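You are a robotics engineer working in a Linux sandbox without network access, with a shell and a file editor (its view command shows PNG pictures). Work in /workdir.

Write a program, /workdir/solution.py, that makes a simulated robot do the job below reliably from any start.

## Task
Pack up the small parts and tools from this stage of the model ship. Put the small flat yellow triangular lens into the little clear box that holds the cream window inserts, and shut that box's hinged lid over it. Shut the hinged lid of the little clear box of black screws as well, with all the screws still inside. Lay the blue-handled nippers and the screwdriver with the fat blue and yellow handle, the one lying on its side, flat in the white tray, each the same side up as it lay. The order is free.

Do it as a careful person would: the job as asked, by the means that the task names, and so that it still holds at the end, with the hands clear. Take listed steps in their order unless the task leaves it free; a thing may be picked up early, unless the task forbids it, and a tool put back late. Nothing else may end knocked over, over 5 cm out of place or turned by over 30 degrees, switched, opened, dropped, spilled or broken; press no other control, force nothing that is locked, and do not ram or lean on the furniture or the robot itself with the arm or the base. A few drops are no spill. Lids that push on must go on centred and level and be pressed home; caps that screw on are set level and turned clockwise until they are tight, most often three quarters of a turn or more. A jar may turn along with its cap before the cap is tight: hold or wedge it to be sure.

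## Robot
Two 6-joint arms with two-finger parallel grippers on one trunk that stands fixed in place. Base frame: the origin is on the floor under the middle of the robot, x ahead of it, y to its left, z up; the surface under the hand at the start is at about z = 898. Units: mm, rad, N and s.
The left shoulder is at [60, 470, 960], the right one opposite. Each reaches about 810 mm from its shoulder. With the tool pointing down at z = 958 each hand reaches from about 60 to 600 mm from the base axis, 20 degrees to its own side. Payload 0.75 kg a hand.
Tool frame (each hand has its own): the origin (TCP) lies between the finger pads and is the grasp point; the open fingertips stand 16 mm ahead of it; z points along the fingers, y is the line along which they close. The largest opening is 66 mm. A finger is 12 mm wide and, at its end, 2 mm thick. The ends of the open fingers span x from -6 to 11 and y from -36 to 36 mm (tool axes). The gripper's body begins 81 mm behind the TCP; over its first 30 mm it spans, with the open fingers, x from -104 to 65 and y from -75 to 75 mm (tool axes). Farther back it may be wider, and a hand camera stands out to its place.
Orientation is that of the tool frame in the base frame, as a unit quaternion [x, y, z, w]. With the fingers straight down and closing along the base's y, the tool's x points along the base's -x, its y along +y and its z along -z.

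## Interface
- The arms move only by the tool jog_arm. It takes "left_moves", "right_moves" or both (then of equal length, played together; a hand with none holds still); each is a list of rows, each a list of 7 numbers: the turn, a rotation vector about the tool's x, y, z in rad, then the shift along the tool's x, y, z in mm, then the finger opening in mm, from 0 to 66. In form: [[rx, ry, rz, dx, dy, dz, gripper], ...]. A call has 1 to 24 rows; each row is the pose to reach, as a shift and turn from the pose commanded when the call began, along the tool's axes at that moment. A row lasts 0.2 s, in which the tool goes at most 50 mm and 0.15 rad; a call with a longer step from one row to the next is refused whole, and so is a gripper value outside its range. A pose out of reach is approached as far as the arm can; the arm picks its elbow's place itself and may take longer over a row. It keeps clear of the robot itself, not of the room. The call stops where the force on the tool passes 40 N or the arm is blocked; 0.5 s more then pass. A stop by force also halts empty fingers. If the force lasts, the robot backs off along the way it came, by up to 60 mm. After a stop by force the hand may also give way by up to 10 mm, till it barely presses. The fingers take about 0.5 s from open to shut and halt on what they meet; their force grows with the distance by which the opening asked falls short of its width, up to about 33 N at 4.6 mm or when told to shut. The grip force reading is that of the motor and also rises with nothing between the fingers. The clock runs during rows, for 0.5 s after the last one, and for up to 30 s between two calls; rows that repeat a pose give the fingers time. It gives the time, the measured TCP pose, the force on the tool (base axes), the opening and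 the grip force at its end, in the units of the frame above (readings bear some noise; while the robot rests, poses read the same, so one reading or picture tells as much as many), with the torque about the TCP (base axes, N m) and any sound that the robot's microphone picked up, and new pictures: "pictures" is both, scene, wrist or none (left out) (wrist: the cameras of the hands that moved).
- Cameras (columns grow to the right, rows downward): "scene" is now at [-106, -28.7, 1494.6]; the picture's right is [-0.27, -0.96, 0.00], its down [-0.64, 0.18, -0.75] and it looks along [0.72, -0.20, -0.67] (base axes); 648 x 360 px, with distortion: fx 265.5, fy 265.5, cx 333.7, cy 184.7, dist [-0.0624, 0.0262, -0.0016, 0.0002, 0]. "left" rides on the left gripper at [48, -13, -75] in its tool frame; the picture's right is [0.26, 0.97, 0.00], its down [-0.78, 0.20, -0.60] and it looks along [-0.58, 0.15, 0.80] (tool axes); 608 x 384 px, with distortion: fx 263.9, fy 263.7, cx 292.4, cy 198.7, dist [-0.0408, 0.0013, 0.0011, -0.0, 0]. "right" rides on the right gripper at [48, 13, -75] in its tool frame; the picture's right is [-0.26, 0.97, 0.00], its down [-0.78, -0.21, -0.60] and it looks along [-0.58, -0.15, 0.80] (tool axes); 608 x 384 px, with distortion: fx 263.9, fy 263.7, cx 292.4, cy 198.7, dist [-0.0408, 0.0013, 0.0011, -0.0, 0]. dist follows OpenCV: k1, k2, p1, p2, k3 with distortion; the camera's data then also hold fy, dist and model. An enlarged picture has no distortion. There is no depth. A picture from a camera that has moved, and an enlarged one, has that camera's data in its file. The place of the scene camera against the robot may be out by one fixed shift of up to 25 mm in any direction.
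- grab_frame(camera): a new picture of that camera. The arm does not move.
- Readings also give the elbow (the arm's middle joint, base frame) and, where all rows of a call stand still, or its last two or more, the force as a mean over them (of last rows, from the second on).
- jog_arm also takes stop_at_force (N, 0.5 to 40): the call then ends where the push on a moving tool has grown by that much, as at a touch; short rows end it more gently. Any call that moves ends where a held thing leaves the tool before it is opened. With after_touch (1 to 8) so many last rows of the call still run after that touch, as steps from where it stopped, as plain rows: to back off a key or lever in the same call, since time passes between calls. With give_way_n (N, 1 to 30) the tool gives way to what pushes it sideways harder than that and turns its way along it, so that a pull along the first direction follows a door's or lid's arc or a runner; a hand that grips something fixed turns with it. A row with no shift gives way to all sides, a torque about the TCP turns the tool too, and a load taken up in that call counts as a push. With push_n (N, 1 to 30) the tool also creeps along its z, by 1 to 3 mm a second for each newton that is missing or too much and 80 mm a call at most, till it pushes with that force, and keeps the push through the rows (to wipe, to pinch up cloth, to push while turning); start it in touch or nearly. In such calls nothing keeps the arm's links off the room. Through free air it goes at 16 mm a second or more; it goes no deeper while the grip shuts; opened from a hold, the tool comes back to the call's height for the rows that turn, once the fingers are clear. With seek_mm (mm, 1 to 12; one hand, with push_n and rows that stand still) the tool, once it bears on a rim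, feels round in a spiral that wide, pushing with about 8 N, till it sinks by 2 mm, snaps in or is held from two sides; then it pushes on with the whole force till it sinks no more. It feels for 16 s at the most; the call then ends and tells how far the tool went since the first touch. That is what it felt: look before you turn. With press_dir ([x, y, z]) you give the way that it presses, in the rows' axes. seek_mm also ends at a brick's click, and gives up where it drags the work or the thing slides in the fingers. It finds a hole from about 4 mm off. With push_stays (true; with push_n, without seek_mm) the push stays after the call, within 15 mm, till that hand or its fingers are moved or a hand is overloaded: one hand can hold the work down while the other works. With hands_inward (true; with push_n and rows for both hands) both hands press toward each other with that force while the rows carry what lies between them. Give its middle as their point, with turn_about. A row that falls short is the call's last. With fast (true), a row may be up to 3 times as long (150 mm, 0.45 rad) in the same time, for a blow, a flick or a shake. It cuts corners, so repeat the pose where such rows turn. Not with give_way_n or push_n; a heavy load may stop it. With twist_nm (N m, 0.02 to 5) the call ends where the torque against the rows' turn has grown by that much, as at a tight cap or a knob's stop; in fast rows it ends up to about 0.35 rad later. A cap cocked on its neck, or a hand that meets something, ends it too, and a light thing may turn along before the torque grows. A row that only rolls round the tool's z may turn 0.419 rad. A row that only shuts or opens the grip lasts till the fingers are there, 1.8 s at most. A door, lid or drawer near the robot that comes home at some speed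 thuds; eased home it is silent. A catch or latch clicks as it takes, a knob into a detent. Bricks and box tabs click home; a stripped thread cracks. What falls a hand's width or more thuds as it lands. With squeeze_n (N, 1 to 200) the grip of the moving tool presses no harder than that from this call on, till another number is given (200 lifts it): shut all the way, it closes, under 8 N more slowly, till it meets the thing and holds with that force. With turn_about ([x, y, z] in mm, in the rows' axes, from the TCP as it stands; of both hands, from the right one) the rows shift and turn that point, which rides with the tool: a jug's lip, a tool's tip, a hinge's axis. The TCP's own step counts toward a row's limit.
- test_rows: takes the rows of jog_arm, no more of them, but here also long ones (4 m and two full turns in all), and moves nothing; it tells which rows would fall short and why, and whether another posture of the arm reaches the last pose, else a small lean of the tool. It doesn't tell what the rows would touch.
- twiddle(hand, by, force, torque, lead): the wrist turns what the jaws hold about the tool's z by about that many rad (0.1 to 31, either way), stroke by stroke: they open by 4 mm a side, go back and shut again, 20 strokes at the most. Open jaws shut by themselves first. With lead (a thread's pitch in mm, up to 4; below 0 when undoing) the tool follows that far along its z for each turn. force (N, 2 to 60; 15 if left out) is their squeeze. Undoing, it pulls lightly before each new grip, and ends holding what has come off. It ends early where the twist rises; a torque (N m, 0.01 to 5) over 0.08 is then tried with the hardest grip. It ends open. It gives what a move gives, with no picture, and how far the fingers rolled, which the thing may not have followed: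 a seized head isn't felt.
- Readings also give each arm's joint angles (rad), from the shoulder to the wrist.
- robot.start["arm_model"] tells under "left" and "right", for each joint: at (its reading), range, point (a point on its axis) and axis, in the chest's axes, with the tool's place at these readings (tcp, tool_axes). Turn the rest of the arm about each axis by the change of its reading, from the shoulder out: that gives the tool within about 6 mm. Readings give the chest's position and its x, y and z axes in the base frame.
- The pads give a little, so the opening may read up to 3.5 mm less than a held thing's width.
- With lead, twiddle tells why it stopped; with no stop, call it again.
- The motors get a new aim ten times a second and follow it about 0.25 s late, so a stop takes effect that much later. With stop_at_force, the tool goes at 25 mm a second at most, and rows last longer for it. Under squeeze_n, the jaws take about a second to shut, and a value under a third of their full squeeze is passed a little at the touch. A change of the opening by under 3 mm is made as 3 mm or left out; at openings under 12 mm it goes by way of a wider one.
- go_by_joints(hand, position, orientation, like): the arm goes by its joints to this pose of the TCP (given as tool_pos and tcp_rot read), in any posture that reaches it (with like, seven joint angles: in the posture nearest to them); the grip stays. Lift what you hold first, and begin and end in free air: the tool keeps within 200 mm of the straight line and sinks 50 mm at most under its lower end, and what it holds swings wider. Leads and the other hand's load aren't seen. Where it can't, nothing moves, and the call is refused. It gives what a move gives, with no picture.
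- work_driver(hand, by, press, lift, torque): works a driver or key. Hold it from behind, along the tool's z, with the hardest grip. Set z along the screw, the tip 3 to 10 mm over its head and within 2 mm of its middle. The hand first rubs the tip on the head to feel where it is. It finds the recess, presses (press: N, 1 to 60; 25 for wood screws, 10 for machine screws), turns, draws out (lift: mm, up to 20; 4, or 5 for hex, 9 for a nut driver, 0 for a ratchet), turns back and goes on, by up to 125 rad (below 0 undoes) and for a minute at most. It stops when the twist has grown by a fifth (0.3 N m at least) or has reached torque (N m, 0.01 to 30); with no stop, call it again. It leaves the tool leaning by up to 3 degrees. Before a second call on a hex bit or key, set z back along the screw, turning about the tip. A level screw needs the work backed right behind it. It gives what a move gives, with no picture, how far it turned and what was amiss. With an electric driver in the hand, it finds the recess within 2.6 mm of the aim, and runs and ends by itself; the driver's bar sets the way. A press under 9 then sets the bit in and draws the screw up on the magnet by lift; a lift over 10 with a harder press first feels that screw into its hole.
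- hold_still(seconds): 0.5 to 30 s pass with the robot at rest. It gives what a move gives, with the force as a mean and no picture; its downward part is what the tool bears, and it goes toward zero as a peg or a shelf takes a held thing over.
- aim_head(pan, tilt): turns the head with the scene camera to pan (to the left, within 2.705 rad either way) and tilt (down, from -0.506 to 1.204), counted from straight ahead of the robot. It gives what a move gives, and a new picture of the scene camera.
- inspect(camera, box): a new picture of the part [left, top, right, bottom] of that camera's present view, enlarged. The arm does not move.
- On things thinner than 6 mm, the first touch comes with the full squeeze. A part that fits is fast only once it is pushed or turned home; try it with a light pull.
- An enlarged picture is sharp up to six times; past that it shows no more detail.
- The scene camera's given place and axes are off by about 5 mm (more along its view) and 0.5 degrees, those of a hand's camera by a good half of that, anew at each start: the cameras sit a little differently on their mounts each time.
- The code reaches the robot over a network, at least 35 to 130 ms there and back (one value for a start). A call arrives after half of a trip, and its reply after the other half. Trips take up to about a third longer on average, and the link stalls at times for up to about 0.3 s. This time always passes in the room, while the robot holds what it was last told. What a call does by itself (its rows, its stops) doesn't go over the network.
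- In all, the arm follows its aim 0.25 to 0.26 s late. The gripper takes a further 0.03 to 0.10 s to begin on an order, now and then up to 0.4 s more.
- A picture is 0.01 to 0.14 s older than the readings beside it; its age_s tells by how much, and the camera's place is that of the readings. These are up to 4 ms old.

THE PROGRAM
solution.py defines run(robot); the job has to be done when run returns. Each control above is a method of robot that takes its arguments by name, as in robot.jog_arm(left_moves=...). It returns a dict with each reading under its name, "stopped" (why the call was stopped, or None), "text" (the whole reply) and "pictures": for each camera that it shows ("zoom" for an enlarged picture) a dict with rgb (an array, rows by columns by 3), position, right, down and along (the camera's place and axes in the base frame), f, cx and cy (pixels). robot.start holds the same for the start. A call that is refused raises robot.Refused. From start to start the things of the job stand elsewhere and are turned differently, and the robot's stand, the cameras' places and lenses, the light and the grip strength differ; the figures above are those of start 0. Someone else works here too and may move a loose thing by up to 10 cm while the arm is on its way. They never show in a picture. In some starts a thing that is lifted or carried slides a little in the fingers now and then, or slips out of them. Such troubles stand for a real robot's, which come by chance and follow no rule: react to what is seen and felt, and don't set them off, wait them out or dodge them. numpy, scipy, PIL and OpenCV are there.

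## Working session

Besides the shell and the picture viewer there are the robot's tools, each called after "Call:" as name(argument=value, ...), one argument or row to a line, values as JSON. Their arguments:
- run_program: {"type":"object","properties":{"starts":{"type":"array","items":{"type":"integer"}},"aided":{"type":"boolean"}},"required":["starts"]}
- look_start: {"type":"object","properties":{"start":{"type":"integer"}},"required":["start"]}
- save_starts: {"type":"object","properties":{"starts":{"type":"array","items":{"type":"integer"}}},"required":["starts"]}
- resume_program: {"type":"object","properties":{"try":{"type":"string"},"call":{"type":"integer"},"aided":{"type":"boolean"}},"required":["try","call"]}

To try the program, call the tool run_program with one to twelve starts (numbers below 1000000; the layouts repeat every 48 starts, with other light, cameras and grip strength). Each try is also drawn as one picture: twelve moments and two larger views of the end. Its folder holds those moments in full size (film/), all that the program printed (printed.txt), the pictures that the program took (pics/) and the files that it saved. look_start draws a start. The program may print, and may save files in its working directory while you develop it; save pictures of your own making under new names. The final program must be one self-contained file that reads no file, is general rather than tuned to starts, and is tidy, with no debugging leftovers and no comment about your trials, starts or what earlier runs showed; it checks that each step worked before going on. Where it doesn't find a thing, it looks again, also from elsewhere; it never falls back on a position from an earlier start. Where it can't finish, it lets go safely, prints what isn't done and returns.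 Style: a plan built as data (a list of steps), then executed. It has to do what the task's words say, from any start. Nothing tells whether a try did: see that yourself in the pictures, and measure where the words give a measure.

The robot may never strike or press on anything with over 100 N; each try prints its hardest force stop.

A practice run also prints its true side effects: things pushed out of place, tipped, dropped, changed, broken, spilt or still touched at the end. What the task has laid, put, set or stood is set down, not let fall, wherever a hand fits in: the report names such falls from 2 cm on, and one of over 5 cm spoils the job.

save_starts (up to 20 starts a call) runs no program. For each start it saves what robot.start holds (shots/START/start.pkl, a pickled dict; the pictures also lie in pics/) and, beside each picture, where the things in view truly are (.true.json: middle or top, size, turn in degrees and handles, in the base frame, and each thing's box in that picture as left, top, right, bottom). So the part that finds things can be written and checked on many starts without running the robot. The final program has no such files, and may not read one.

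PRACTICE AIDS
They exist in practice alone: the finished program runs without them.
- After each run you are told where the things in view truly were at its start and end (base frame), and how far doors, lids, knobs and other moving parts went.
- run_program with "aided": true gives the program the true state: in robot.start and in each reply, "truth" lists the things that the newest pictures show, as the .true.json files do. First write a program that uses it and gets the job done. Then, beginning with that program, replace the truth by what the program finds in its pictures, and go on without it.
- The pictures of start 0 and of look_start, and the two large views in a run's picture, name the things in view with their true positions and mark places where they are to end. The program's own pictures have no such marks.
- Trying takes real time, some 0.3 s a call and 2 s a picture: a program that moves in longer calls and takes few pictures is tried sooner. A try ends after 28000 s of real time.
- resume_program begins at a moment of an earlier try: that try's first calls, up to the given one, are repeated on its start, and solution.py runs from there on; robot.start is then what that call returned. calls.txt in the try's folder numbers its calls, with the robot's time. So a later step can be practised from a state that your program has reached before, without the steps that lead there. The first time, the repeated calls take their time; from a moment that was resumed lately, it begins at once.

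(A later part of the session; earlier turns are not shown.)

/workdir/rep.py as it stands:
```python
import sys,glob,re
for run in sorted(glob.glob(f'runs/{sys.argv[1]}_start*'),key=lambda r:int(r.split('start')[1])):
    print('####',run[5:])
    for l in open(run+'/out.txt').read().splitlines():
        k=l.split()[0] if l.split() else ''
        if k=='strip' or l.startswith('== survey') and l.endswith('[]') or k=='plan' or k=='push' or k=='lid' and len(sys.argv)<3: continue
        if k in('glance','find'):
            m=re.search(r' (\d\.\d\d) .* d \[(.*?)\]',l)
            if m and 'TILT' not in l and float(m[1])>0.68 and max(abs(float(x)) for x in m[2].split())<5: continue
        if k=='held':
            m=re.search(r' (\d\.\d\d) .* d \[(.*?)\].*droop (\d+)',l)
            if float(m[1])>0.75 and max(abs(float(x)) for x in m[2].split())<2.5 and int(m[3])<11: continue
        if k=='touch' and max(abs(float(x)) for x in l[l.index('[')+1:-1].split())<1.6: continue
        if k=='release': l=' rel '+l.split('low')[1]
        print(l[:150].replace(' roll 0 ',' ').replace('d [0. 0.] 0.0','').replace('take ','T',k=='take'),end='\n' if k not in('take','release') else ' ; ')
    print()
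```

```bash
cd /workdir; ls; ls runs | tail -20; python3 rep.py 026 | tail -60
```

```text
build.sh
build_drop.sh
build_drop2.sh
build_pick.sh
dev.py
ed.py
exp
lag.pkl
last.sh
mont.py
pics
rep.py
runs
shots
solution.py
src
src_011
src_012
src_013
src_017
src_021
src_023
start0
summ.py
t1.py
t10.py
t11.py
t12.py
t13.py
t14.py
t15.py
t16.py
t17.py
t18.py
t19.py
t2.py
t20.py
t21.py
t22.py
t23.py
t24.py
t25.py
t26.py
t27.py
t3.py
t30.py
t31.py
t32.py
t33.py
t34.py
t35.py
t36.py
t37.py
t38.py
t39.py
t4.py
t5.py
t6.py
t7.py
t8.py
t9.py
v
023_start96
023_start99
024_start105
024_start17
024_start96
025_start105
025_start17
025_start96
026_start49
026_start50
026_start53
026_start54
026_start56
026_start57
026_start60
026_start61
026_start62
026_start63
026_start64
026_start66
!! put the lens in the box of inserts: the right hand was held up: stopped in row 1 (right hand): the force on the tool passed its limit at 40 N (the 
T272 yellow lens right lean 0 flip 3 [-4. -0.  1.] ;  glance low lens 20 0.00 [ 559.2 -438.1    0. ] -97    
 glance low lens 20 0.00 [ 559.2 -438.1    0. ] -97    
 touch [ 2.4 -0.1  6.9]
!! put the lens in the box of inserts: the fingers missed the yellow lens
 find low lens 25 0.60 [ 534.2 -439.1    0. ] -154 d [-25.  -1.] -57.5   BLOB
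 find low lens None 0.70 [ 518.1 -463.     0. ] -21 d [-16.2 -23.9] 133.1   
T309 yellow lens right lean 0 flip 3 [2. 3. 1.] ;  glance low lens 20 0.00 [ 518.1 -463.     0. ] -21    
!! put the lens in the box of inserts: the yellow lens isn't where it was
 find low lens 25 0.70 [ 523.1 -440.9    0. ] -101 d [ 5.1 22.1] -79.5   
T318 yellow lens right lean 0 flip 0 [-2.  3.  1.] ;  glance low lens 20 0.00 [ 523.1 -440.9    0. ] -101    
!! put the lens in the box of inserts: the yellow lens isn't where it was
 find low lens 25 0.71 [ 518.  -463.1    0. ] -22 d [ -5.1 -22.2] 78.4   
T327 yellow lens right lean 0 flip 3 [2. 3. 1.] ;  glance low lens 20 0.00 [ 518.  -463.1    0. ] -22    
 glance low lens 20 0.00 [ 518.  -463.1    0. ] -22    
 touch [ 0.8 -1.7 -1.5]
!! put the lens in the box of inserts: the fingers missed the yellow lens
!! look at the bench: the right hand was held up: stopped in row 4 (right hand): the held thing left the tool; the commanded pose is now the measured 
 find low lens 25 0.00 [ 518.  -463.1    0. ] -22    
 find low lens None 0.69 [ 471.6 -431.     0. ] -96 d [-46.4  32.1] -73.7   
T364 nippers right lean 25 flip 3 [ 38. -20.   4.] ;  rel  4.9 ; T419 screwdriver right lean 0 flip 3 [-28.   0.  12.] ;  rel  4.2 ;  find low lens 25 0.68 [ 471.5 -431.1    0. ] -98 d [-0.1 -0.1] -1.4   
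!! not done: put the lens in the box of inserts
!! not done: shut the box of inserts

#### 026_start60
T96 yellow lens left lean 0 flip 3 [-4. -0.  1.] ;  rel  8.3 ; T160 nippers right lean 15 flip 3 [ 38. -20.   4.] ;  rel  3.5 ; T196 screwdriver right lean 0 flip 3 [-28.   0.  12.] ;  rel  3.5 ;  ROLLED 9

#### 026_start61
T100 yellow lens left lean 0 flip 0 [-2.  3.  1.] ;  rel  7.9 ;  find  inserts None 0.62 [367.8 227.2   0. ] 142 d [ 1.7 -1.3] -0.0 lid 0  
T174 nippers right lean 25 flip 3 [ 38. -20.   4.] ; !! lay the nippers in the tray: the right hand was held up: stopped in row 9 (right hand): the held thing left the tool; the commanded pose is now the
 find  inserts None 0.62 [367.8 227.2   0. ] 142 d [ 1.7 -1.4] -0.1 lid 0  
 find nippers 25 0.76 [475.2 -14.8   2.5] -91 d [-18.1 -31.8] -1.2  TILT 15 
T214 nippers right lean 30 flip 3 [ 38. -20.   4.] ;  glance nippers 20 0.87 [475.3 -15.1   2.6] -90 d [ 0.1 -0.3] 0.6  TILT 15 
 glance nippers 20 0.80 [475.5 -15.5   2.6] -90 d [ 0.1 -0.4] 0.0  TILT 15 
 rel  4.1 ;  find  inserts None 0.62 [367.8 227.2   0. ] 142 d [ 1.7 -1.4] -0.1 lid 0  
T258 screwdriver right lean 0 flip 3 [-28.   0.  12.] ;  rel  3.3 ;  find  inserts None 0.62 [367.8 227.2   0. ] 142 d [ 1.7 -1.4] -0.1 lid 0  

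#### 026_start62
T99 yellow lens left lean 0 flip 0 [-2.  3.  1.] ; !! put the lens in the box of inserts: the left hand was held up: stopped in row 20 (left hand): the held thing left the tool; the commanded pose is n
 find low lens 25 0.00 [266.4  70.5   0. ] 76    
 find low lens None 0.91 [443.4  47.9   7. ] -57 d [177.  -22.6] -132.6   
T163 nippers right lean 25 flip 0 [38. 20.  4.] ;  touch [-2.1  0.5  0.1]
 rel  3.5 ; T200 screwdriver right lean 0 flip 3 [-28.   0.  12.] ;  held 218 0.87 w 22.6 d [4.2 0.1 0.2] [0.  5.5 0.6] droop 5
 held 221 0.85 w 22.6 d [4.  0.2 0.3] [0.  6.  0.7] droop 6
 touch [0.5 0.2 2.6]
 rel  6.0 ; 
#### 026_start63
T99 yellow lens left lean 0 flip 3 [ 3. -2.  1.] ;  held 118 0.38 w 19.4 d [-0.4  0.  -0. ] [-0.1  0.1  0.2] droop 0
 held 121 0.19 w 19.4 d [-0.4  0.  -0. ] [-0.1  0.1  0.2] droop 0
 rel  7.0 ; T161 nippers right lean 20 flip 3 [ 38. -20.   4.] ;  rel  3.4 ; T195 screwdriver right lean 0 flip 3 [-28.   0.  12.] ;  rel  3.8 ; 
#### 026_start64
T98 yellow lens left lean 0 flip 3 [-2.  3.  1.] ;  held 115 0.59 w 16.2 d [0. 0. 0.] [0. 0. 0.] droop 0
 held 118 0.59 w 16.2 d [0. 0. 0.] [0. 0. 0.] droop 0
 held 121 0.59 w 16.2 d [0. 0. 0.] [0. 0. 0.] droop 0
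 rel  8.5 ; T159 nippers right lean 25 flip 3 [ 38. -20.   4.] ;  rel  4.0 ; T195 screwdriver right lean 0 flip 3 [-28.   0.  12.] ;  rel  4.4 ; 
#### 026_start66
 find nippers None 0.66 [ 542.3 -102.6    0. ] 88    
T98 yellow lens left lean 0 flip 0 [-3. -2.  1.] ;  rel  7.2 ; T168 nippers right lean 35 flip 0 [ 38. -20.   4.] ;  touch [1.  1.6 0.9]
 touch [0.5 0.9 1.7]
 rel  4.9 ; T204 screwdriver right lean 5 flip 3 [-28.   0.  12.] ;  rel  3.6 ; 
```

```bash
cd /workdir; cat runs/026_start57/out.txt | head -150; wc -l src/*.py
```

```text
 find tray None 0.95 [ 429.8 -161.8    0. ] 0 d [0. 0.] 0.0   
 find  inserts None 0.95 [399.3  76.2   0. ] -24 d [0. 0.] 0.0 lid 105  
 find f screws None 0.92 [391.5 -11.7   0. ] -90 d [0. 0.] 0.0 lid 105  
 find low lens None 0.98 [294.8  56.5   0. ] 10 d [0. 0.] 0.0   
 find nippers None 0.84 [491.2  11.7   0. ] -90 d [0. 0.] 0.0   
 find ewdriver None 0.91 [322.6 -70.5   0. ] -17 d [0. 0.] 0.0   
strip [-190.71   96.75]
push 71 box of screws right lean 25
 glance f screws 20 0.89 [391.5 -11.8   0. ] -91 d [-0.  -0.1] -0.2 lid 105  
 glance f screws 10 0.82 [388.8 -11.8   0. ] -91 d [-2.6 -0. ] -0.0 lid 75  
 glance f screws 10 0.86 [388.4 -11.5   0. ] -92 d [-0.5  0.3] -0.9 lid 38  
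 lid [(961, -1, ''), (945, 2, ''), (944, 1, ''), (942, 1, ''), (940, 1, ''), (940, 8, ''), (936, 11, 'click'), (936, 13, '')]
 find f screws 25 0.88 [387.3 -13.9   0. ] -91 d [-1.1 -2.3] 0.0 lid 0  
== survey 98 missing []
 plan yellow lens 18 2.6s
take 98 yellow lens left lean 0 roll 0 flip 0 [-2.  3.  1.]
 glance low lens 20 0.99 [294.2  56.4   0. ] 141 d [-0.5 -0.1] 131.3   
 glance low lens 20 0.96 [294.2  56.5   0. ] 11 d [0.  0.1] -130.4   
 touch [ 0.2 -0.3  0.1]
 held 120 0.99 w 15.9 d [0.3 0.1 0. ] [-0.   1.9  0.1] droop 2
 held 123 0.95 w 15.9 d [0.3 0.1 0. ] [-0.   1.8  0.1] droop 2
 glance  inserts 20 0.96 [399.6  76.4   0. ] -24 d [0.3 0.3] -0.1 lid 105  
 held 126 0.94 w 15.9 d [0.3 0.1 0. ] [-0.   1.8  0.1] droop 2
 glance  inserts 20 0.89 [399.8  76.4   0. ] -24 d [ 0.2 -0. ] -0.2 lid 105  
 touch [-0.2  0.3 -0.8]
release 128 [402.2  76.4   9.8] low 7.7
 find low lens 25 0.63 [404.7  75.1   7. ] 76 d [ 2.3 -1.2] 1.5   
 find low lens None 0.73 [ 591.3 -451.7    0. ] -86 d [ 186.7 -526.8] -161.9   
== survey 147 missing []
 plan yellow lens 70 11.1s
take 147 yellow lens right lean 10 roll 0 flip 3 [-4. -0.  1.]
 glance low lens 20 0.75 [ 579.9 -440.7    0. ] -111 d [-11.4  11. ] -25.0   
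!! put the lens in the box of inserts: the right hand was held up: it stayed short
 find low lens 25 0.71 [ 596.4 -438.9    0. ] -93 d [16.5  1.8] 17.7   
== survey 160 missing []
 plan yellow lens 70 7.5s
take 160 yellow lens right lean 10 roll 0 flip 3 [-4. -0.  1.]
 glance low lens 20 0.27 [ 596.4 -438.9    0. ] -93 d [0. 0.] 0.0   
!! put the lens in the box of inserts: the yellow lens isn't where it was
== survey 169 missing []
 plan yellow lens 70 7.6s
take 169 yellow lens right lean 10 roll 0 flip 3 [-4. -0.  1.]
 glance low lens 20 0.23 [ 596.3 -438.8    0. ] -93 d [0. 0.] 0.0   
!! put the lens in the box of inserts: the right hand was held up: it stayed short
 find low lens 25 0.68 [ 575.4 -438.5    0. ] -100 d [-21.    0.3] -7.9   
== survey 191 missing []
 plan yellow lens 62 6.5s
take 191 yellow lens right lean 5 roll 0 flip 3 [-4. -0.  1.]
 glance low lens 20 0.00 [ 575.3 -438.3    0. ] -99 d [0. 0.] 0.0   
!! put the lens in the box of inserts: the yellow lens isn't where it was
== survey 200 missing []
 plan yellow lens 62 6.5s
take 200 yellow lens right lean 5 roll 0 flip 3 [-4. -0.  1.]
 glance low lens 20 0.00 [ 575.3 -438.3    0. ] -97 d [0. 0.] 0.0   
!! put the lens in the box of inserts: the right hand was held up: it stayed short
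 find low lens 25 0.69 [ 555.8 -460.7    0. ] -148 d [-19.5 -22.4] -50.9   
 find low lens None 0.71 [ 559.2 -438.4    0. ] 31 d [ 3.5 22.2] 178.9   
== survey 222 missing []
 plan yellow lens 57 6.2s
take 222 yellow lens right lean 0 roll 0 flip 0 [ 4. -0.  1.]
 glance low lens 20 0.00 [ 559.2 -438.4    0. ] 31 d [0. 0.] 0.0   
!! put the lens in the box of inserts: the yellow lens isn't where it was
== survey 231 missing []
 plan yellow lens 57 6.4s
take 231 yellow lens right lean 0 roll 0 flip 0 [ 4. -0.  1.]
 glance low lens 20 0.00 [ 559.2 -438.3    0. ] 32 d [0. 0.] 0.0   
!! put the lens in the box of inserts: the right hand was held up: stopped in row 1 (right hand): the force on the tool passed its limit at 40 N (the readings are from after the stop); the commanded pose is now the measured one
== survey 244 missing []
 plan yellow lens 56 5.8s
take 244 yellow lens right lean 0 roll 0 flip 0 [ 4. -0.  1.]
 glance low lens 20 0.00 [ 559.2 -438.3    0. ] 32 d [0. 0.] 0.0   
!! put the lens in the box of inserts: the right hand was held up: stopped in row 1 (right hand): the force on the tool passed its limit at 42 N (the readings are from after the stop); the commanded pose is now the measured one
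== survey 258 missing []
 plan yellow lens 56 5.8s
take 258 yellow lens right lean 0 roll 0 flip 0 [ 4. -0.  1.]
 glance low lens 20 0.00 [ 559.2 -438.4    0. ] 32 d [0. 0.] 0.0   
!! put the lens in the box of inserts: the right hand was held up: stopped in row 1 (right hand): the force on the tool passed its limit at 40 N (the readings are from after the stop); the commanded pose is now the measured one
== survey 272 missing []
 plan yellow lens 56 5.5s
take 272 yellow lens right lean 0 roll 0 flip 3 [-4. -0.  1.]
 glance low lens 20 0.00 [ 559.2 -438.1    0. ] -97 d [0. 0.] 0.0   
 glance low lens 20 0.00 [ 559.2 -438.1    0. ] -97 d [0. 0.] 0.0   
 touch [ 2.4 -0.1  6.9]
!! put the lens in the box of inserts: the fingers missed the yellow lens
 find low lens 25 0.60 [ 534.2 -439.1    0. ] -154 d [-25.  -1.] -57.5   BLOB
 find low lens None 0.70 [ 518.1 -463.     0. ] -21 d [-16.2 -23.9] 133.1   
== survey 309 missing []
 plan yellow lens 52 12.0s
take 309 yellow lens right lean 0 roll 0 flip 3 [2. 3. 1.]
 glance low lens 20 0.00 [ 518.1 -463.     0. ] -21 d [0. 0.] 0.0   
!! put the lens in the box of inserts: the yellow lens isn't where it was
 find low lens 25 0.70 [ 523.1 -440.9    0. ] -101 d [ 5.1 22.1] -79.5   
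== survey 318 missing []
 plan yellow lens 51 6.6s
take 318 yellow lens right lean 0 roll 0 flip 0 [-2.  3.  1.]
 glance low lens 20 0.00 [ 523.1 -440.9    0. ] -101 d [0. 0.] 0.0   
!! put the lens in the box of inserts: the yellow lens isn't where it was
 find low lens 25 0.71 [ 518.  -463.1    0. ] -22 d [ -5.1 -22.2] 78.4   
== survey 327 missing []
 plan yellow lens 52 11.2s
take 327 yellow lens right lean 0 roll 0 flip 3 [2. 3. 1.]
 glance low lens 20 0.00 [ 518.  -463.1    0. ] -22 d [0. 0.] 0.0   
 glance low lens 20 0.00 [ 518.  -463.1    0. ] -22 d [0. 0.] 0.0   
 touch [ 0.8 -1.7 -1.5]
!! put the lens in the box of inserts: the fingers missed the yellow lens
!! look at the bench: the right hand was held up: stopped in row 4 (right hand): the held thing left the tool; the commanded pose is now the measured one
 find low lens 25 0.00 [ 518.  -463.1    0. ] -22 d [0. 0.] 0.0   
 find low lens None 0.69 [ 471.6 -431.     0. ] -96 d [-46.4  32.1] -73.7   
== survey 364 missing []
 plan nippers 27 0.2s
take 364 nippers right lean 25 roll 0 flip 3 [ 38. -20.   4.]
 glance nippers 20 0.92 [491.8  12.3   0. ] -90 d [0.6 0.6] -0.5   
 glance nippers 20 0.80 [493.3  13.5   0. ] -91 d [1.5 1.2] -1.1   
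 touch [-0.7 -0.3 -1.4]
 held 386 1.01 w 5.9 d [ 1.   0.1 -0.6] [1.8 0.4 0.4] droop 1
 held 390 1.04 w 5.9 d [ 1.2  0.2 -0.3] [ 1.4 -0.1  0.9] droop 1
 held 394 1.04 w 5.9 d [ 1.1  0.2 -0.2] [ 1.3 -0.3  0.9] droop 1
 touch [-0.1 -0.1  1.4]
release 399 [ 472.7 -162.2    5.1] low 4.9
 find tray 25 0.95 [ 429.1 -163.9    0. ] 0 d [-0.7 -2.1] -0.1   
 find low lens 25 0.69 [ 471.5 -431.     0. ] -97 d [-0.1 -0. ] -1.3   
 find low lens None 0.69 [ 471.6 -431.     0. ] -96 d [ 0.1 -0. ] 0.9   
 find nippers 25 0.98 [ 473.6 -163.3    3.5] 180 d [-0.1 -2.2] -0.1   
== survey 419 missing []
 plan screwdriver 0 0.4s
take 419 screwdriver right lean 0 roll 0 flip 3 [-28.   0.  12.]
 glance ewdriver 20 0.91 [321.8 -70.6   0. ] -18 d [-0.9 -0.1] -0.1   
 glance ewdriver 20 0.92 [322.2 -70.4   0. ] -17 d [0.4 0.2] 0.1   
 held 434 0.95 w 22.6 d [-0.3 -0.   0. ] [0.  1.3 0.2] droop 1
 held 437 0.94 w 22.6 d [-0.4 -0.   0.1] [0.  1.3 0.2] droop 1
 glance nippers 20 0.88 [ 473.3 -163.3    3.5] 179 d [-0.3 -0. ] -0.3   
 held 441 0.95 w 22.6 d [-0.4 -0.   0.1] [0.  1.4 0.2] droop 1
 glance nippers 20 0.84 [ 473.5 -163.2    3.5] 180 d [0.2 0.2] 0.1   
 touch [0.1 0.7 0.8]
release 444 [ 425.4 -165.1    4.3] low 4.2
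 find low lens 25 0.68 [ 471.5 -431.1    0. ] -98 d [-0.1 -0.1] -1.4   
 find low lens None 0.69 [ 471.6 -431.     0. ] -97 d [0.1 0.1] 0.9   
== survey 463 missing []
!! not done: put the lens in the box of inserts
!! not done: shut the box of inserts
  175 src/a_geom.py
  132 src/b_map.py
  230 src/c_arm.py
   51 src/d_cal.py
  124 src/e_shapes.py
  156 src/f_see.py
  219 src/g_things.py
  181 src/h_cell.py
   71 src/i_lids.py
  383 src/j_carry.py
   61 src/k_plan.py
 1783 total
```

```bash
cd /workdir; cat src/a_geom.py src/b_map.py src/c_arm.py src/d_cal.py
```

```text
import collections
import contextlib
import copy
import functools
import itertools

import cv2
import numpy as np
from scipy import ndimage
from scipy.optimize import least_squares
from scipy.spatial import cKDTree
from scipy.spatial.transform import Rotation

BENCH = 897.0                               # height of the bench top
UP = np.array([0.0, 0.0, 1.0])
MM = np.array([1, 1, 1, 40, 40, 40])        # weighs a shift and a turn alike


# ---------------------------------------------------------------- geometry

def turn(vector):
    return Rotation.from_rotvec(vector).as_matrix()


def rotvec(matrix):
    return Rotation.from_matrix(matrix).as_rotvec()


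def heading(angle):
    return np.array([np.cos(angle), np.sin(angle), 0.0])


def wrap(angle, period=2 * np.pi):
    return (angle + period / 2) % period - period / 2


def at_height(xy, height):
    """The point over xy, so many mm above the bench."""
    return np.array([xy[0], xy[1], BENCH + height])


class Pose:
    """A frame: its origin p and its axes, the columns of R."""

    def __init__(self, p=(0, 0, 0), R=np.eye(3)):
        self.p, self.R = np.array(p, float), np.array(R, float)

    def __matmul__(self, other):
        return Pose(self.p + self.R @ other.p, self.R @ other.R)

    def __call__(self, points):
        return np.asarray(points, float) @ self.R.T + self.p

    def inv(self):
        return Pose(-self.R.T @ self.p, self.R.T)

    def shifted(self, by):
        return Pose(self.p + by, self.R)

    def nudged(self, step):
        """Shifted by step[:3] and turned about its origin by step[3:]."""
        return Pose(self.p + step[:3], turn(step[3:6]) @ self.R)

    def to(self, other):
        """The step that nudges this pose into the other."""
        return np.r_[other.p - self.p, rotvec(other.R @ self.R.T)]

    @property
    def yaw(self):
        return np.arctan2(self.R[1, 0], self.R[0, 0])


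def lying(x, y, yaw):
    """The frame of a thing on the bench."""
    return Pose([x, y, BENCH], turn(UP * yaw))


class View:
    """A picture with the camera that took it."""

    def __init__(self, picture):
        self.rgb = picture["rgb"]
        axes = np.array([picture[k] for k in ("right", "down", "along")], float).T
        self.pose = Pose(picture["position"], Rotation.from_matrix(axes).as_matrix())
        self.f = np.array([picture["f"], picture.get("fy", picture["f"])])
        self.centre = np.array([picture["cx"], picture["cy"]])
        self.dist = np.array(picture.get("dist", np.zeros(5)), float)
        self.size = np.array(self.rgb.shape[1::-1])
        self.clear = np.ones(self.rgb.shape[:2], np.uint8)      # 0 where the fingers are

    def posed(self, pose):
        view = copy.copy(self)
        view.pose = pose
        return view

    def project(self, points):
        c = (np.asarray(points, float) - self.pose.p) @ self.pose.R
        depth = np.maximum(c[..., 2], 1e-2)
        x, y = c[..., 0] / depth, c[..., 1] / depth
        k1, k2, p1, p2, k3 = self.dist
        r2 = np.minimum(x * x + y * y, 3.0)
        gain = 1 + r2 * (k1 + r2 * (k2 + r2 * k3))
        u = x * gain + 2 * p1 * x * y + p2 * (r2 + 2 * x * x)
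        v = y * gain + 2 * p2 * x * y + p1 * (r2 + 2 * y * y)
        return np.clip(np.stack([u, v], -1) * self.f + self.centre, -2e4, 2e4)

    def rays(self, pixels):
        """Directions of the pixels, in the camera's axes."""
        K = np.array([[self.f[0], 0, self.centre[0]], [0, self.f[1], self.centre[1]], [0, 0, 1]])
        xy = cv2.undistortPoints(np.asarray(pixels, float).reshape(-1, 1, 2), K, self.dist)[:, 0]
        return np.c_[xy, np.ones(len(xy))]

    def on_level(self, pixels, height=0.0):
        return hit(self.pose, self.rays(pixels), height)

    def sample(self, image, points):
        """The image's values at points in space; 0 outside the picture."""
        uv = self.project(points).astype(np.float32)
        flat = uv.reshape(1, -1, 2) if uv.ndim == 2 else uv
        out = cv2.remap(image, flat[..., 0], flat[..., 1], cv2.INTER_LINEAR)
        return out[0] if uv.ndim == 2 else out

    def sees(self, points):
        return self.sample(self.clear.astype(np.float32), points) > 0.99

    def hide(self, bodies):
        """Marks what lies behind these convex bodies as not seen."""
        hidden = np.zeros_like(self.clear)
        for corners in bodies:
            cv2.fillConvexPoly(hidden, cv2.convexHull(self.project(corners).astype(np.int32)), 1)
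        self.clear = self.clear * ~grow(hidden, 4)

    def layers(self):
        """How yellow, how blue and how light each pixel is."""
        red, green, blue = cv2.split(blur(self.rgb.astype(np.float32), 0.7))
        least = np.log(np.minimum(np.minimum(red, green), blue) + 20)
        dark = np.float32(min(np.percentile(least[self.clear > 0], 20), np.log(130)))
        return {"yellow": (np.minimum(red, green) - blue) / 100, "blue": (blue - red) / 100,
                "light": (least - dark) / (np.float32(np.log(265)) - dark)}


def hit(pose, rays, height=0.0):
    """Where rays from a camera meet the level so high above the bench."""
    d = rays @ pose.R.T
    reach = (BENCH + height - pose.p[2]) / np.minimum(d[:, 2], -1e-3)
    return pose.p + d * reach[:, None]


class Grid:
    """A top view of the bench: rows run along x, columns along y."""

    def __init__(self, low, high, step):
        self.low, self.step = np.array(low[:2], float), step
        self.shape = tuple(np.maximum((np.array(high[:2]) - self.low) / step, 2).astype(int))

    def points(self, height=0.0):
        rows, cols = np.indices(self.shape)
        return np.stack([self.low[0] + rows * self.step, self.low[1] + cols * self.step,
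                         np.full(self.shape, BENCH + height)], -1)

    def xy(self, cells):
        return self.low + np.asarray(cells, float) * self.step

    def cells(self, xy):
        return (np.asarray(xy, float)[..., :2] - self.low) / self.step


def blur(image, sigma):
    return cv2.GaussianBlur(image, (0, 0), sigma)


def grow(mask, radius):
    disc = cv2.getStructuringElement(cv2.MORPH_ELLIPSE, (2 * radius + 1,) * 2)
    return cv2.dilate(mask.astype(np.uint8), disc) > 0


# ---------------------------------------------------------------- where a hand camera truly is
# The arms' readings are degrees off. The mottled bench top, mapped by the scene camera,
# tells the true pose of a hand camera in each picture.

AREA = ((130.0, -470.0), (690.0, 450.0))    # the part of the bench that is mapped


def bare_bench(view):
    """The picture's log brightness, and where it shows nothing with edges or colour."""
    rgb = view.rgb.astype(np.float32)
    grey = np.log(rgb.mean(2) + 12)
    smooth = blur(grey, 1.3)
    slope = np.hypot(cv2.Sobel(smooth, -1, 1, 0), cv2.Sobel(smooth, -1, 0, 1)) / 8
    soft = blur(rgb, 1.5) + 12
    busy = (slope > 0.04) | (soft.max(2) > 1.6 * soft.min(2)) | (soft.min(2) > 205)
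    plain = ~grow(busy, 2) & (view.clear > 0)
    plain[:2] = plain[-2:] = plain[:, :2] = plain[:, -2:] = False
    return grey, plain.astype(np.float32)


def mottle(grey, plain, fine, wide):
    """The pattern between two sizes (in cells), taken from the plain cells alone."""
    def mean(image, sigma):
        return blur(image * plain, sigma) / (blur(plain, sigma) + 1e-4)
    band = mean(grey, fine) - mean(grey, wide)
    return (np.tanh(band / (2 * np.sqrt(mean(band * band, 2 * wide)) + 0.004)) * plain).astype(np.float32)


def top_view(view, layers, grid):
    fine = Grid(grid.low - grid.step / 4, grid.xy(grid.shape) + grid.step / 8, grid.step / 2)
    both = view.sample(np.dstack([layers[0] * layers[1], layers[1]]), fine.points())
    both = cv2.resize(both[:2 * grid.shape[0], :2 * grid.shape[1]], grid.shape[::-1], interpolation=cv2.INTER_AREA)
    return both[..., 0] / (both[..., 1] + 1e-4), (both[..., 1] > 0.9).astype(np.float32)


class BenchMap:
    SCALES = {2.0: (1.0, 5.0), 1.0: (0.9, 5.0)}     # cell size: the band of the pattern

    def __init__(self, views):
        self.patterns = {}
        layers = [bare_bench(view) for view in views]
        for step, band in self.SCALES.items():
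            grid = Grid(*AREA, step)
            total, count = np.zeros(grid.shape, np.float32), np.zeros(grid.shape, np.float32)
            for view, layer in zip(views, layers):
                grey, plain = top_view(view, layer, grid)
                total += mottle(grey, plain, *band)
                count += plain
            self.patterns[step] = total / np.maximum(count, 1)

    def matches(self, view, layers, step, half, search):
        """Rays of the view, and the points of the bench that patches about them show."""
        w, h = view.size
        rim = [(u, v) for u in np.linspace(0, w, 9) for v in np.linspace(0, h, 7)]
        far = 2.2 * (view.pose.p[2] - BENCH)
        seen = np.clip(view.on_level(rim)[:, :2], view.pose.p[:2] - far, view.pose.p[:2] + far)
        whole = Grid(*AREA, step)
        first, last = (np.clip(whole.cells(c), 0, whole.shape).astype(int) for c in (seen.min(0), seen.max(0)))
        if min(last - first) < 2 * half + 2:
            return np.zeros((0, 3)), np.zeros((0, 3))
        grid = Grid(whole.xy(first), whole.xy(last), step)
        grey, plain = top_view(view, layers, grid)
        pattern = mottle(grey, plain, *self.SCALES[step])
        known = np.pad(self.patterns[step], search)
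        stride = max(half // 2, int(np.sqrt(plain.sum() / 400)))
        places, shifts = [], []
        for i, j in itertools.product(*(range(0, n - 2 * half, stride) for n in grid.shape)):
            cut = np.s_[i:i + 2 * half + 1, j:j + 2 * half + 1]
            if plain[cut].mean() < 0.55:
                continue
            a, b = first + (i, j)
            window = known[a:a + 2 * (half + search) + 1, b:b + 2 * (half + search) + 1]
            score = cv2.matchTemplate(window, pattern[cut], cv2.TM_CCORR)
            power = cv2.matchTemplate(window * window, plain[cut], cv2.TM_CCORR)
            score /= np.sqrt((np.maximum(power, 0) + 0.02 * plain[cut].sum()) * (pattern[cut] ** 2).sum() + 1e-6)
            r, c = np.unravel_index(score.argmax(), score.shape)
            if score[r, c] < 0.38 or not (0 < r < 2 * search and 0 < c < 2 * search):
                continue
            peak = [(lo - hi) / (2 * (lo + hi - 2 * top) - 1e-9)
                    for lo, top, hi in (score[r - 1:r + 2, c], score[r, c - 1:c + 2])]
            places.append(np.array([i, j]) + ndimage.center_of_mass(plain[cut]))
            shifts.append(np.array([r, c]) + peak - search)
        if not places:
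            return np.zeros((0, 3)), np.zeros((0, 3))
        level = np.full(len(places), BENCH)
        rays = (np.c_[grid.xy(places), level] - view.pose.p) @ view.pose.R
        return rays / rays[:, 2:], np.c_[grid.xy(np.add(places, shifts)), level]

    def locate(self, view, doubt):
        """The view's true pose, the matches that bear it out and the covariance of the pose;
        None if it doesn't show enough of the bench. doubt: how far off it may be (mm, rad)."""
        layers, prior = bare_bench(view), view.pose
        spread = doubt[0] + doubt[1] * 1.5 * (prior.p[2] - BENCH)
        passes = [(2.0, 11, int(spread + 4), 3.0), (1.0, 12, 7, 1.0), (1.0, 10, 3, 0.5), (1.0, 10, 2, 0.4)]
        weights = 1 / np.repeat([doubt[0] + 80 * doubt[1], doubt[1]], 3)
        pose = prior
        for number, (step, half, search, slack) in enumerate(passes):
            rays, points = self.matches(view.posed(pose), layers, step, half, search)
            if number == 0:
                keep = consensus(hit(pose, rays)[:, :2], points[:, :2], slack + 25 * doubt[1])
                if keep.sum() < 5:
                    continue
                rays, points = rays[keep], points[keep]
            if len(rays) < 5:
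                return None

            def misfit(x):
                gaps = (hit(prior.nudged(x), rays) - points)[:, :2] / slack
                return np.r_[gaps.ravel(), x * weights]
            fit = least_squares(misfit, prior.to(pose), loss="cauchy", x_scale=1 / weights, max_nfev=25)
            pose = prior.nudged(fit.x)
        good = np.linalg.norm(hit(pose, rays) - points, axis=1) < 0.8
        if good.sum() < 12 or good.mean() < 0.55:
            return None
        return pose, rays[good], points[good], np.linalg.inv(fit.jac.T @ fit.jac)


def consensus(source, target, slack):
    """The largest set of matches that one modest affine map explains."""
    if len(source) < 5:
        return np.zeros(len(source), bool)
    picks = np.random.default_rng(0).integers(len(source), size=(3000, 3))
    rows = np.c_[source - source.mean(0), np.ones(len(source))]
    picks = picks[np.abs(np.linalg.det(rows[picks])) > 200]
    maps = np.linalg.solve(rows[picks], (target - source)[picks])
    maps = maps[np.abs(maps[:, :2]).max((1, 2)) < 0.3]
    if not len(maps):
        return np.zeros(len(source), bool)
    agree = np.linalg.norm(rows @ maps - (target - source), axis=2) < slack
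    return agree[agree.sum(1).argmax()]


# ---------------------------------------------------------------- the arms

class Trouble(Exception):
    """A step did not go as it should."""


class Awkward(Trouble):
    """A thing can't be gripped as it lies."""


def tool_axes(closing, lean=0.0, roll=0.0):
    """Fingers down, closing along the heading; leaning them moves their tips away from the camera's side."""
    return turn(UP * (closing - np.pi / 2)) @ turn([roll, 0, 0]) @ turn([0, np.pi - lean, 0])


def about(axis, angle):
    c, s = np.cos(angle), np.sin(angle)
    return np.array([[c, 0, s], [0, 1, 0], [-s, 0, c]] if axis == "y" else [[c, -s, 0], [s, c, 0], [0, 0, 1]])


class Arm:
    """Joints: turn, shoulder (from upright), elbow (from straight), forearm roll, wrist, spin.
    Its errors are joint offsets (6), sag (3), a shift of its foot (3) and the camera's seat (6)."""

    LIMITS = np.array([[-2.9, 2.9], [-1.0, 1.39], [0.45, 2.8], [-1.5, 1.5], [0.35, 2.12], [-2.9, 2.9]])
    DOUBT = np.r_[0.04, 0.01, 0.01, 0.08, 0.05, 0.06, [0.006] * 3, 10, 10, 4, [2.5] * 3, [0.004] * 3]
    DRIFT = np.r_[[0.0004] * 6, [0] * 3, [0.15] * 3, [0] * 6]

    def __init__(self, robot, name):
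        self.robot, self.name, self.side = robot, name, 1 if name == "left" else -1
        model = robot.start["arm_model"][name]
        joints = np.array([model["point"][i] for i in (1, 3, 5)] + [model["tcp"]])
        self.shoulder = joints[0] + robot.start["chest position"]
        self.links = np.linalg.norm(np.diff(joints, axis=0), axis=1)
        self.errors, self.cov = np.zeros(18), np.diag(self.DOUBT ** 2)
        self.opening, self.heard = 66.0, ""
        self.read(robot.start)
        self.mount = self.forward(self.q).inv() @ View(robot.start["pictures"][name]).pose
        self.command = self.q
        self.going = np.zeros(6)

    # -- kinematics

    def forward(self, q):
        base = about("z", q[0])
        upper, fore = base @ about("y", q[1]), base @ about("y", q[1] + q[2])
        hand = fore @ about("z", q[3]) @ about("y", q[4]) @ about("z", q[5])
        return Pose(self.shoulder + self.links @ [upper[:, 2], fore[:, 2], hand[:, 2]], hand)

    def inverse(self, pose):
        upper, fore, hand = self.links
        x, y, z = pose.p - hand * pose.R[:, 2] - self.shoulder
        out, bearing = np.hypot(x, y), np.arctan2(y, x)
        elbow = np.arccos(np.clip((out ** 2 + z ** 2 - upper ** 2 - fore ** 2) / (2 * upper * fore), -1, 1))
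        shoulder = np.arctan2(out, z) - np.arctan2(fore * np.sin(elbow), upper + fore * np.cos(elbow))
        W = (about("z", bearing) @ about("y", shoulder + elbow)).T @ pose.R
        return np.array([bearing, shoulder, elbow, np.arctan2(W[1, 2], W[0, 2]),
                         np.arccos(np.clip(W[2, 2], -1, 1)), np.arctan2(W[2, 1], -W[2, 0])])

    @staticmethod
    def offsets(q, errors):
        lever = np.sin([q[1], q[1] + q[2], q[1] + q[2] + q[4]])
        sag = errors[6:9] * [lever @ [0.55, 0.35, 0.1], lever @ [0, 0.75, 0.25], lever[2]]
        return errors[:6] + [0, sag[0], sag[1], 0, sag[2], 0]

    def tool_at(self, q, errors=None):
        errors = self.errors if errors is None else errors
        return self.forward(q + self.offsets(q, errors)).shifted(errors[9:12])

    def camera_at(self, q, errors=None):
        errors = self.errors if errors is None else errors
        return self.tool_at(q, errors) @ self.mount.nudged(errors[12:])

    def joints_for(self, pose):
        """The readings at which the tool truly has this pose."""
        q = self.inverse(pose.shifted(-self.errors[9:12]))
        return q - self.offsets(q - self.errors[:6], self.errors)

    def margins(self, q):
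        return np.minimum(q - self.LIMITS[:, 0], self.LIMITS[:, 1] - q)

    def strain(self, poses):
        """How awkward the poses are; a stretched arm is coarse and takes its own friction for a push."""
        q = np.array([self.joints_for(pose) for pose in poses])
        margins = self.margins(q).min(0)
        if margins.min() < 0 or np.abs(np.diff(q[:, 5])).max(initial=0) > 4:
            return np.inf
        return 200 * np.sum(np.maximum([0.3, 0.2, 0.45, 0.3, 0.25, 0.3] - margins, 0) ** 2)

    @property
    def tool(self):
        return self.tool_at(self.q)

    # -- readings

    def read(self, reply):
        self.reply = reply
        axes = Rotation.from_quat(reply[self.name + "_tcp_rot"]).as_matrix()
        self.q = self.inverse(Pose(reply[self.name + "_tool_pos"], axes))
        self.width = reply[self.name + "_gripper_width"]
        self.force = np.array(reply[self.name + "_force"])
        self.heard += str(reply.get("heard", ""))

    def learn(self, camera, cov):
        """Kalman update of the errors from one true pose of the camera."""
        self.cov = self.cov + np.diag(self.DRIFT ** 2)
        guess = self.camera_at(self.q)
        H = np.array([guess.to(self.camera_at(self.q, self.errors + d)) / 1e-4 for d in 1e-4 * np.eye(18)]).T
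        S = H @ self.cov @ H.T + 9 * cov + np.diag([0.1] * 3 + [0.0007] * 3) ** 2
        gain = self.cov @ H.T @ np.linalg.inv(S)
        self.errors = self.errors + gain @ guess.to(camera)
        self.cov = (np.eye(18) - gain @ H) @ self.cov

    # -- motion

    def send(self, commands, **options):
        """Plays joint commands, one a row; tells why it was stopped, if it was."""
        for first in range(0, len(commands), 20):
            part, back = commands[first:first + 20], self.forward(self.command).inv()
            steps = [back @ self.forward(q) for q in part]
            rows = [[*map(float, rotvec(s.R)), *map(float, s.p), float(self.opening)] for s in steps]
            self.read(self.robot.jog_arm(**{self.name + "_moves": rows}, **options))
            self.command = part[-1]
            if self.reply["stopped"]:
                self.command, self.going = self.q, np.zeros(6)
                return self.reply["stopped"]
        return None

    @staticmethod
    def lag(q, going):
        """How far each joint stays behind its command, by weight and friction, going that way."""
        load = np.sin([q[1], q[1] + q[2], q[1] + q[2] + q[4]]) @ [0.55, 0.35, 0.1]
        weight = np.array([0, -0.004 - 0.028 * load, -0.007, 0, 0, 0])
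        friction = np.array([0.003, 0.008 + 0.017 * load, 0.008, 0.003, 0.0045, 0.0035])
        return weight + going * friction

    def follow(self, poses, speed=150.0, **options):
        """Moves the tool through the poses along straight lines, leading each joint by its friction."""
        track, last = [], self.q
        for pose in poses:
            start, goal = self.tool_at(last), self.joints_for(pose)
            if self.margins(goal).min() < -0.15:
                raise Trouble(f"the {self.name} arm doesn't reach {np.round(pose.p)}")
            swing = np.abs(goal - last) @ [1, 0, 0, 1, 0, 1] + abs((goal - last) @ [0, 1, 1, 0, 1, 0])
            count = int(np.ceil(max(np.linalg.norm(pose.p - start.p) / min(0.2 * speed, 32), swing / 0.1, 1)))
            for t in np.arange(1, count + 1) / count:
                between = self.tool_at(last + t * (goal - last))
                q = self.joints_for(Pose(start.p + t * (pose.p - start.p), between.R))
                track.append(q if q[2] > 0.2 else last + t * (goal - last))
            last = goal
        commands, at = [], self.q
        for q in track:
            moves = np.abs(q - at) > 0.0007
            self.going = np.where(moves, np.sign(q - at), self.going)
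            at = np.where(moves, q, at)
            commands.append(q + self.lag(q, self.going))
        return self.send(self.spaced(commands), **options)

    def spaced(self, commands):
        """The commands, with more between them where a step is too long for one row."""
        rows, last = [], self.command
        for q in commands:
            step = self.forward(last).to(self.forward(q))
            count = int(max(np.linalg.norm(step[:3]) / 42, np.linalg.norm(step[3:]) / 0.125)) + 1
            rows += [last + (q - last) * (k + 1) / count for k in range(count)]
            last = q
        return rows

    def go(self, poses, speed=150.0, within=None):
        """Follows the poses through free air, then trims the joints till the tool is so near the last."""
        stopped = self.follow(poses, speed)
        for attempt in range(7):
            off = self.tool.to(poses[-1])
            if stopped or np.linalg.norm(off[:3]) > 20:
                raise Trouble(f"the {self.name} hand was held up: {stopped or 'it stayed short'}")
            if within is None or np.linalg.norm(off * [1, 1, 0.7, 40, 40, 40]) < within * (1 + attempt / 8):
                return
            miss = self.joints_for(poses[-1]) - self.q
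            going = np.sign(miss) * (np.abs(miss) > [0.0007, 0.001, 0.0013, 0.002, 0.002, 0.006])
            command = np.where(going * self.going > 0, self.command + miss,
                               self.q + miss * np.abs(going) + 0.95 * self.lag(self.q, going))
            self.going = going
            stopped = self.send(self.spaced([command]))

    def set_down(self, pose, bear=True):
        """Lowers the tool to the pose and, to bear, on till it stands on something; gives how much higher that is."""
        down = self.joints_for(pose.shifted(-UP)) - self.joints_for(pose)
        stopped, gap = self.follow([pose.shifted(-0.5 * UP)], speed=25), np.inf
        for depth in np.arange(0.5, 6.0, 1.25):
            if stopped:
                raise Trouble(f"the {self.name} hand met something on its way down")
            before, gap = gap, self.tool.p[2] - pose.p[2]
            if depth > 5 or ((before - gap < 0.4 and gap + depth > 2) if bear else gap < 0.9 + depth / 2):
                break
            self.going, goal = np.sign(down) * (np.abs(down) > 0.0005), self.joints_for(pose.shifted(-(depth + 1.25) * UP))
            stopped = self.send(self.spaced([goal + self.lag(goal, self.going)]))
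        return gap

    def rest(self):
        """Lets the joints stand where they are, with no pull on them."""
        self.going = np.zeros(6)
        self.send(self.spaced([self.q + self.lag(self.q, self.going)]))

    def grip(self, opening, **options):
        self.opening = opening
        self.send([self.command] * 3, **options)

    def jump(self, pose):
        """Goes by the joints, through free air; afterwards the command is known exactly, as it isn't after a stop."""
        q = self.joints_for(pose)
        goal = self.forward(q)
        self.read(self.robot.go_by_joints(hand=self.name, position=goal.p.tolist(),
                                          orientation=Rotation.from_matrix(goal.R).as_quat().tolist()))
        self.command, self.going = q, np.zeros(6)

    def view(self, box=None):
        """A picture of the hand's camera, or an enlarged part of it, posed as the arm's model has it."""
        if box is None:
            self.rest()
            self.send([self.command], pictures="wrist")
            view = View(self.reply["pictures"][self.name])
        else:
            view = View(self.robot.inspect(camera=self.name, box=box)["pictures"]["zoom"])
        view.pose = self.camera_at(self.q)
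        for side in (1, -1):
            sections = self.tool(finger_sections(self.width, side))
            view.hide(np.concatenate([sections[:-1], sections[1:]], axis=1))
        return view


# ---------------------------------------------------------------- calibration

def parked(arm):
    return Pose([210, 430 * arm.side, 1110], tool_axes(np.pi / 2))


TILES = [(x, y) for x, ys in ((555, (270, 0, -270)), (400, (330, 110, -110, -330)), (260, (230, 0, -230))) for y in ys]


def sight_bench(arm, bench):
    """Takes the hand over the bench in several postures and locates its camera in each."""
    s, sightings = arm.side, []
    for x, y, z, closing, lean, roll in ((370, 240, 1060, 0, 0, 0), (340, 310, 1025, 1.1, 0, 0),
                                         (400, 190, 1025, -1.3, 0, 0.15), (390, 60, 1030, -0.7, 0.45, 0),
                                         (330, 20, 1020, 0.3, 0, -0.2), (440, 110, 1020, -0.2, 0.1, 0),
                                         (300, 150, 1020, -2.2, 0.1, 0), (380, 270, 1020, 0, 0.3, 0.2)):
        arm.go([Pose([x, y * s, z], tool_axes(np.pi / 2 + s * closing, lean, roll * s))], speed=200)
        view = arm.view()
        found = bench.locate(view, (10, 0.04) if sightings else (20, 0.1))
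        if found:
            arm.learn(found[0], found[3] + np.diag([1.0] * 3 + [0.002] * 3) ** 2 / 9)
            sightings.append((arm.q, found[1], found[2]))
    if len(sightings) < 3:
        raise Trouble(f"the {arm.name} hand's camera doesn't recognise the bench")
    return sightings


def calibrate(arms, sightings, scene):
    """Fits the errors of both arms and of the scene camera to all sightings; gives that camera's true pose."""
    data = []
    for number, arm in enumerate(arms):
        for q, rays, points in sightings[number]:
            pick = np.linspace(0, len(rays) - 1, 40).astype(int)
            data.append((number, q, rays[pick], (points[pick] - scene.p) @ scene.R))
    doubt = np.r_[Arm.DOUBT, Arm.DOUBT, [15.0] * 3, [0.007] * 3]

    def misfit(x):
        errors = x * doubt
        eye = scene.nudged(errors[36:])
        gaps = [hit(arms[n].camera_at(q, errors[18 * n:18 * n + 18]), rays) - hit(eye, seen)
                for n, q, rays, seen in data]
        return np.r_[np.concatenate(gaps)[:, :2].ravel() / 0.8, x / 3]
    fit = least_squares(misfit, np.r_[arms[0].errors, arms[1].errors, np.zeros(6)] / doubt,
                        loss="soft_l1", max_nfev=15)
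    for number, arm in enumerate(arms):
        own = np.s_[18 * number:18 * number + 18]
        arm.errors = fit.x[own] * Arm.DOUBT
        arm.cov = 4 * np.linalg.inv(fit.jac[:, own].T @ fit.jac[:, own]) * np.outer(Arm.DOUBT, Arm.DOUBT)
    return scene.nudged(fit.x[36:] * doubt[36:])
```

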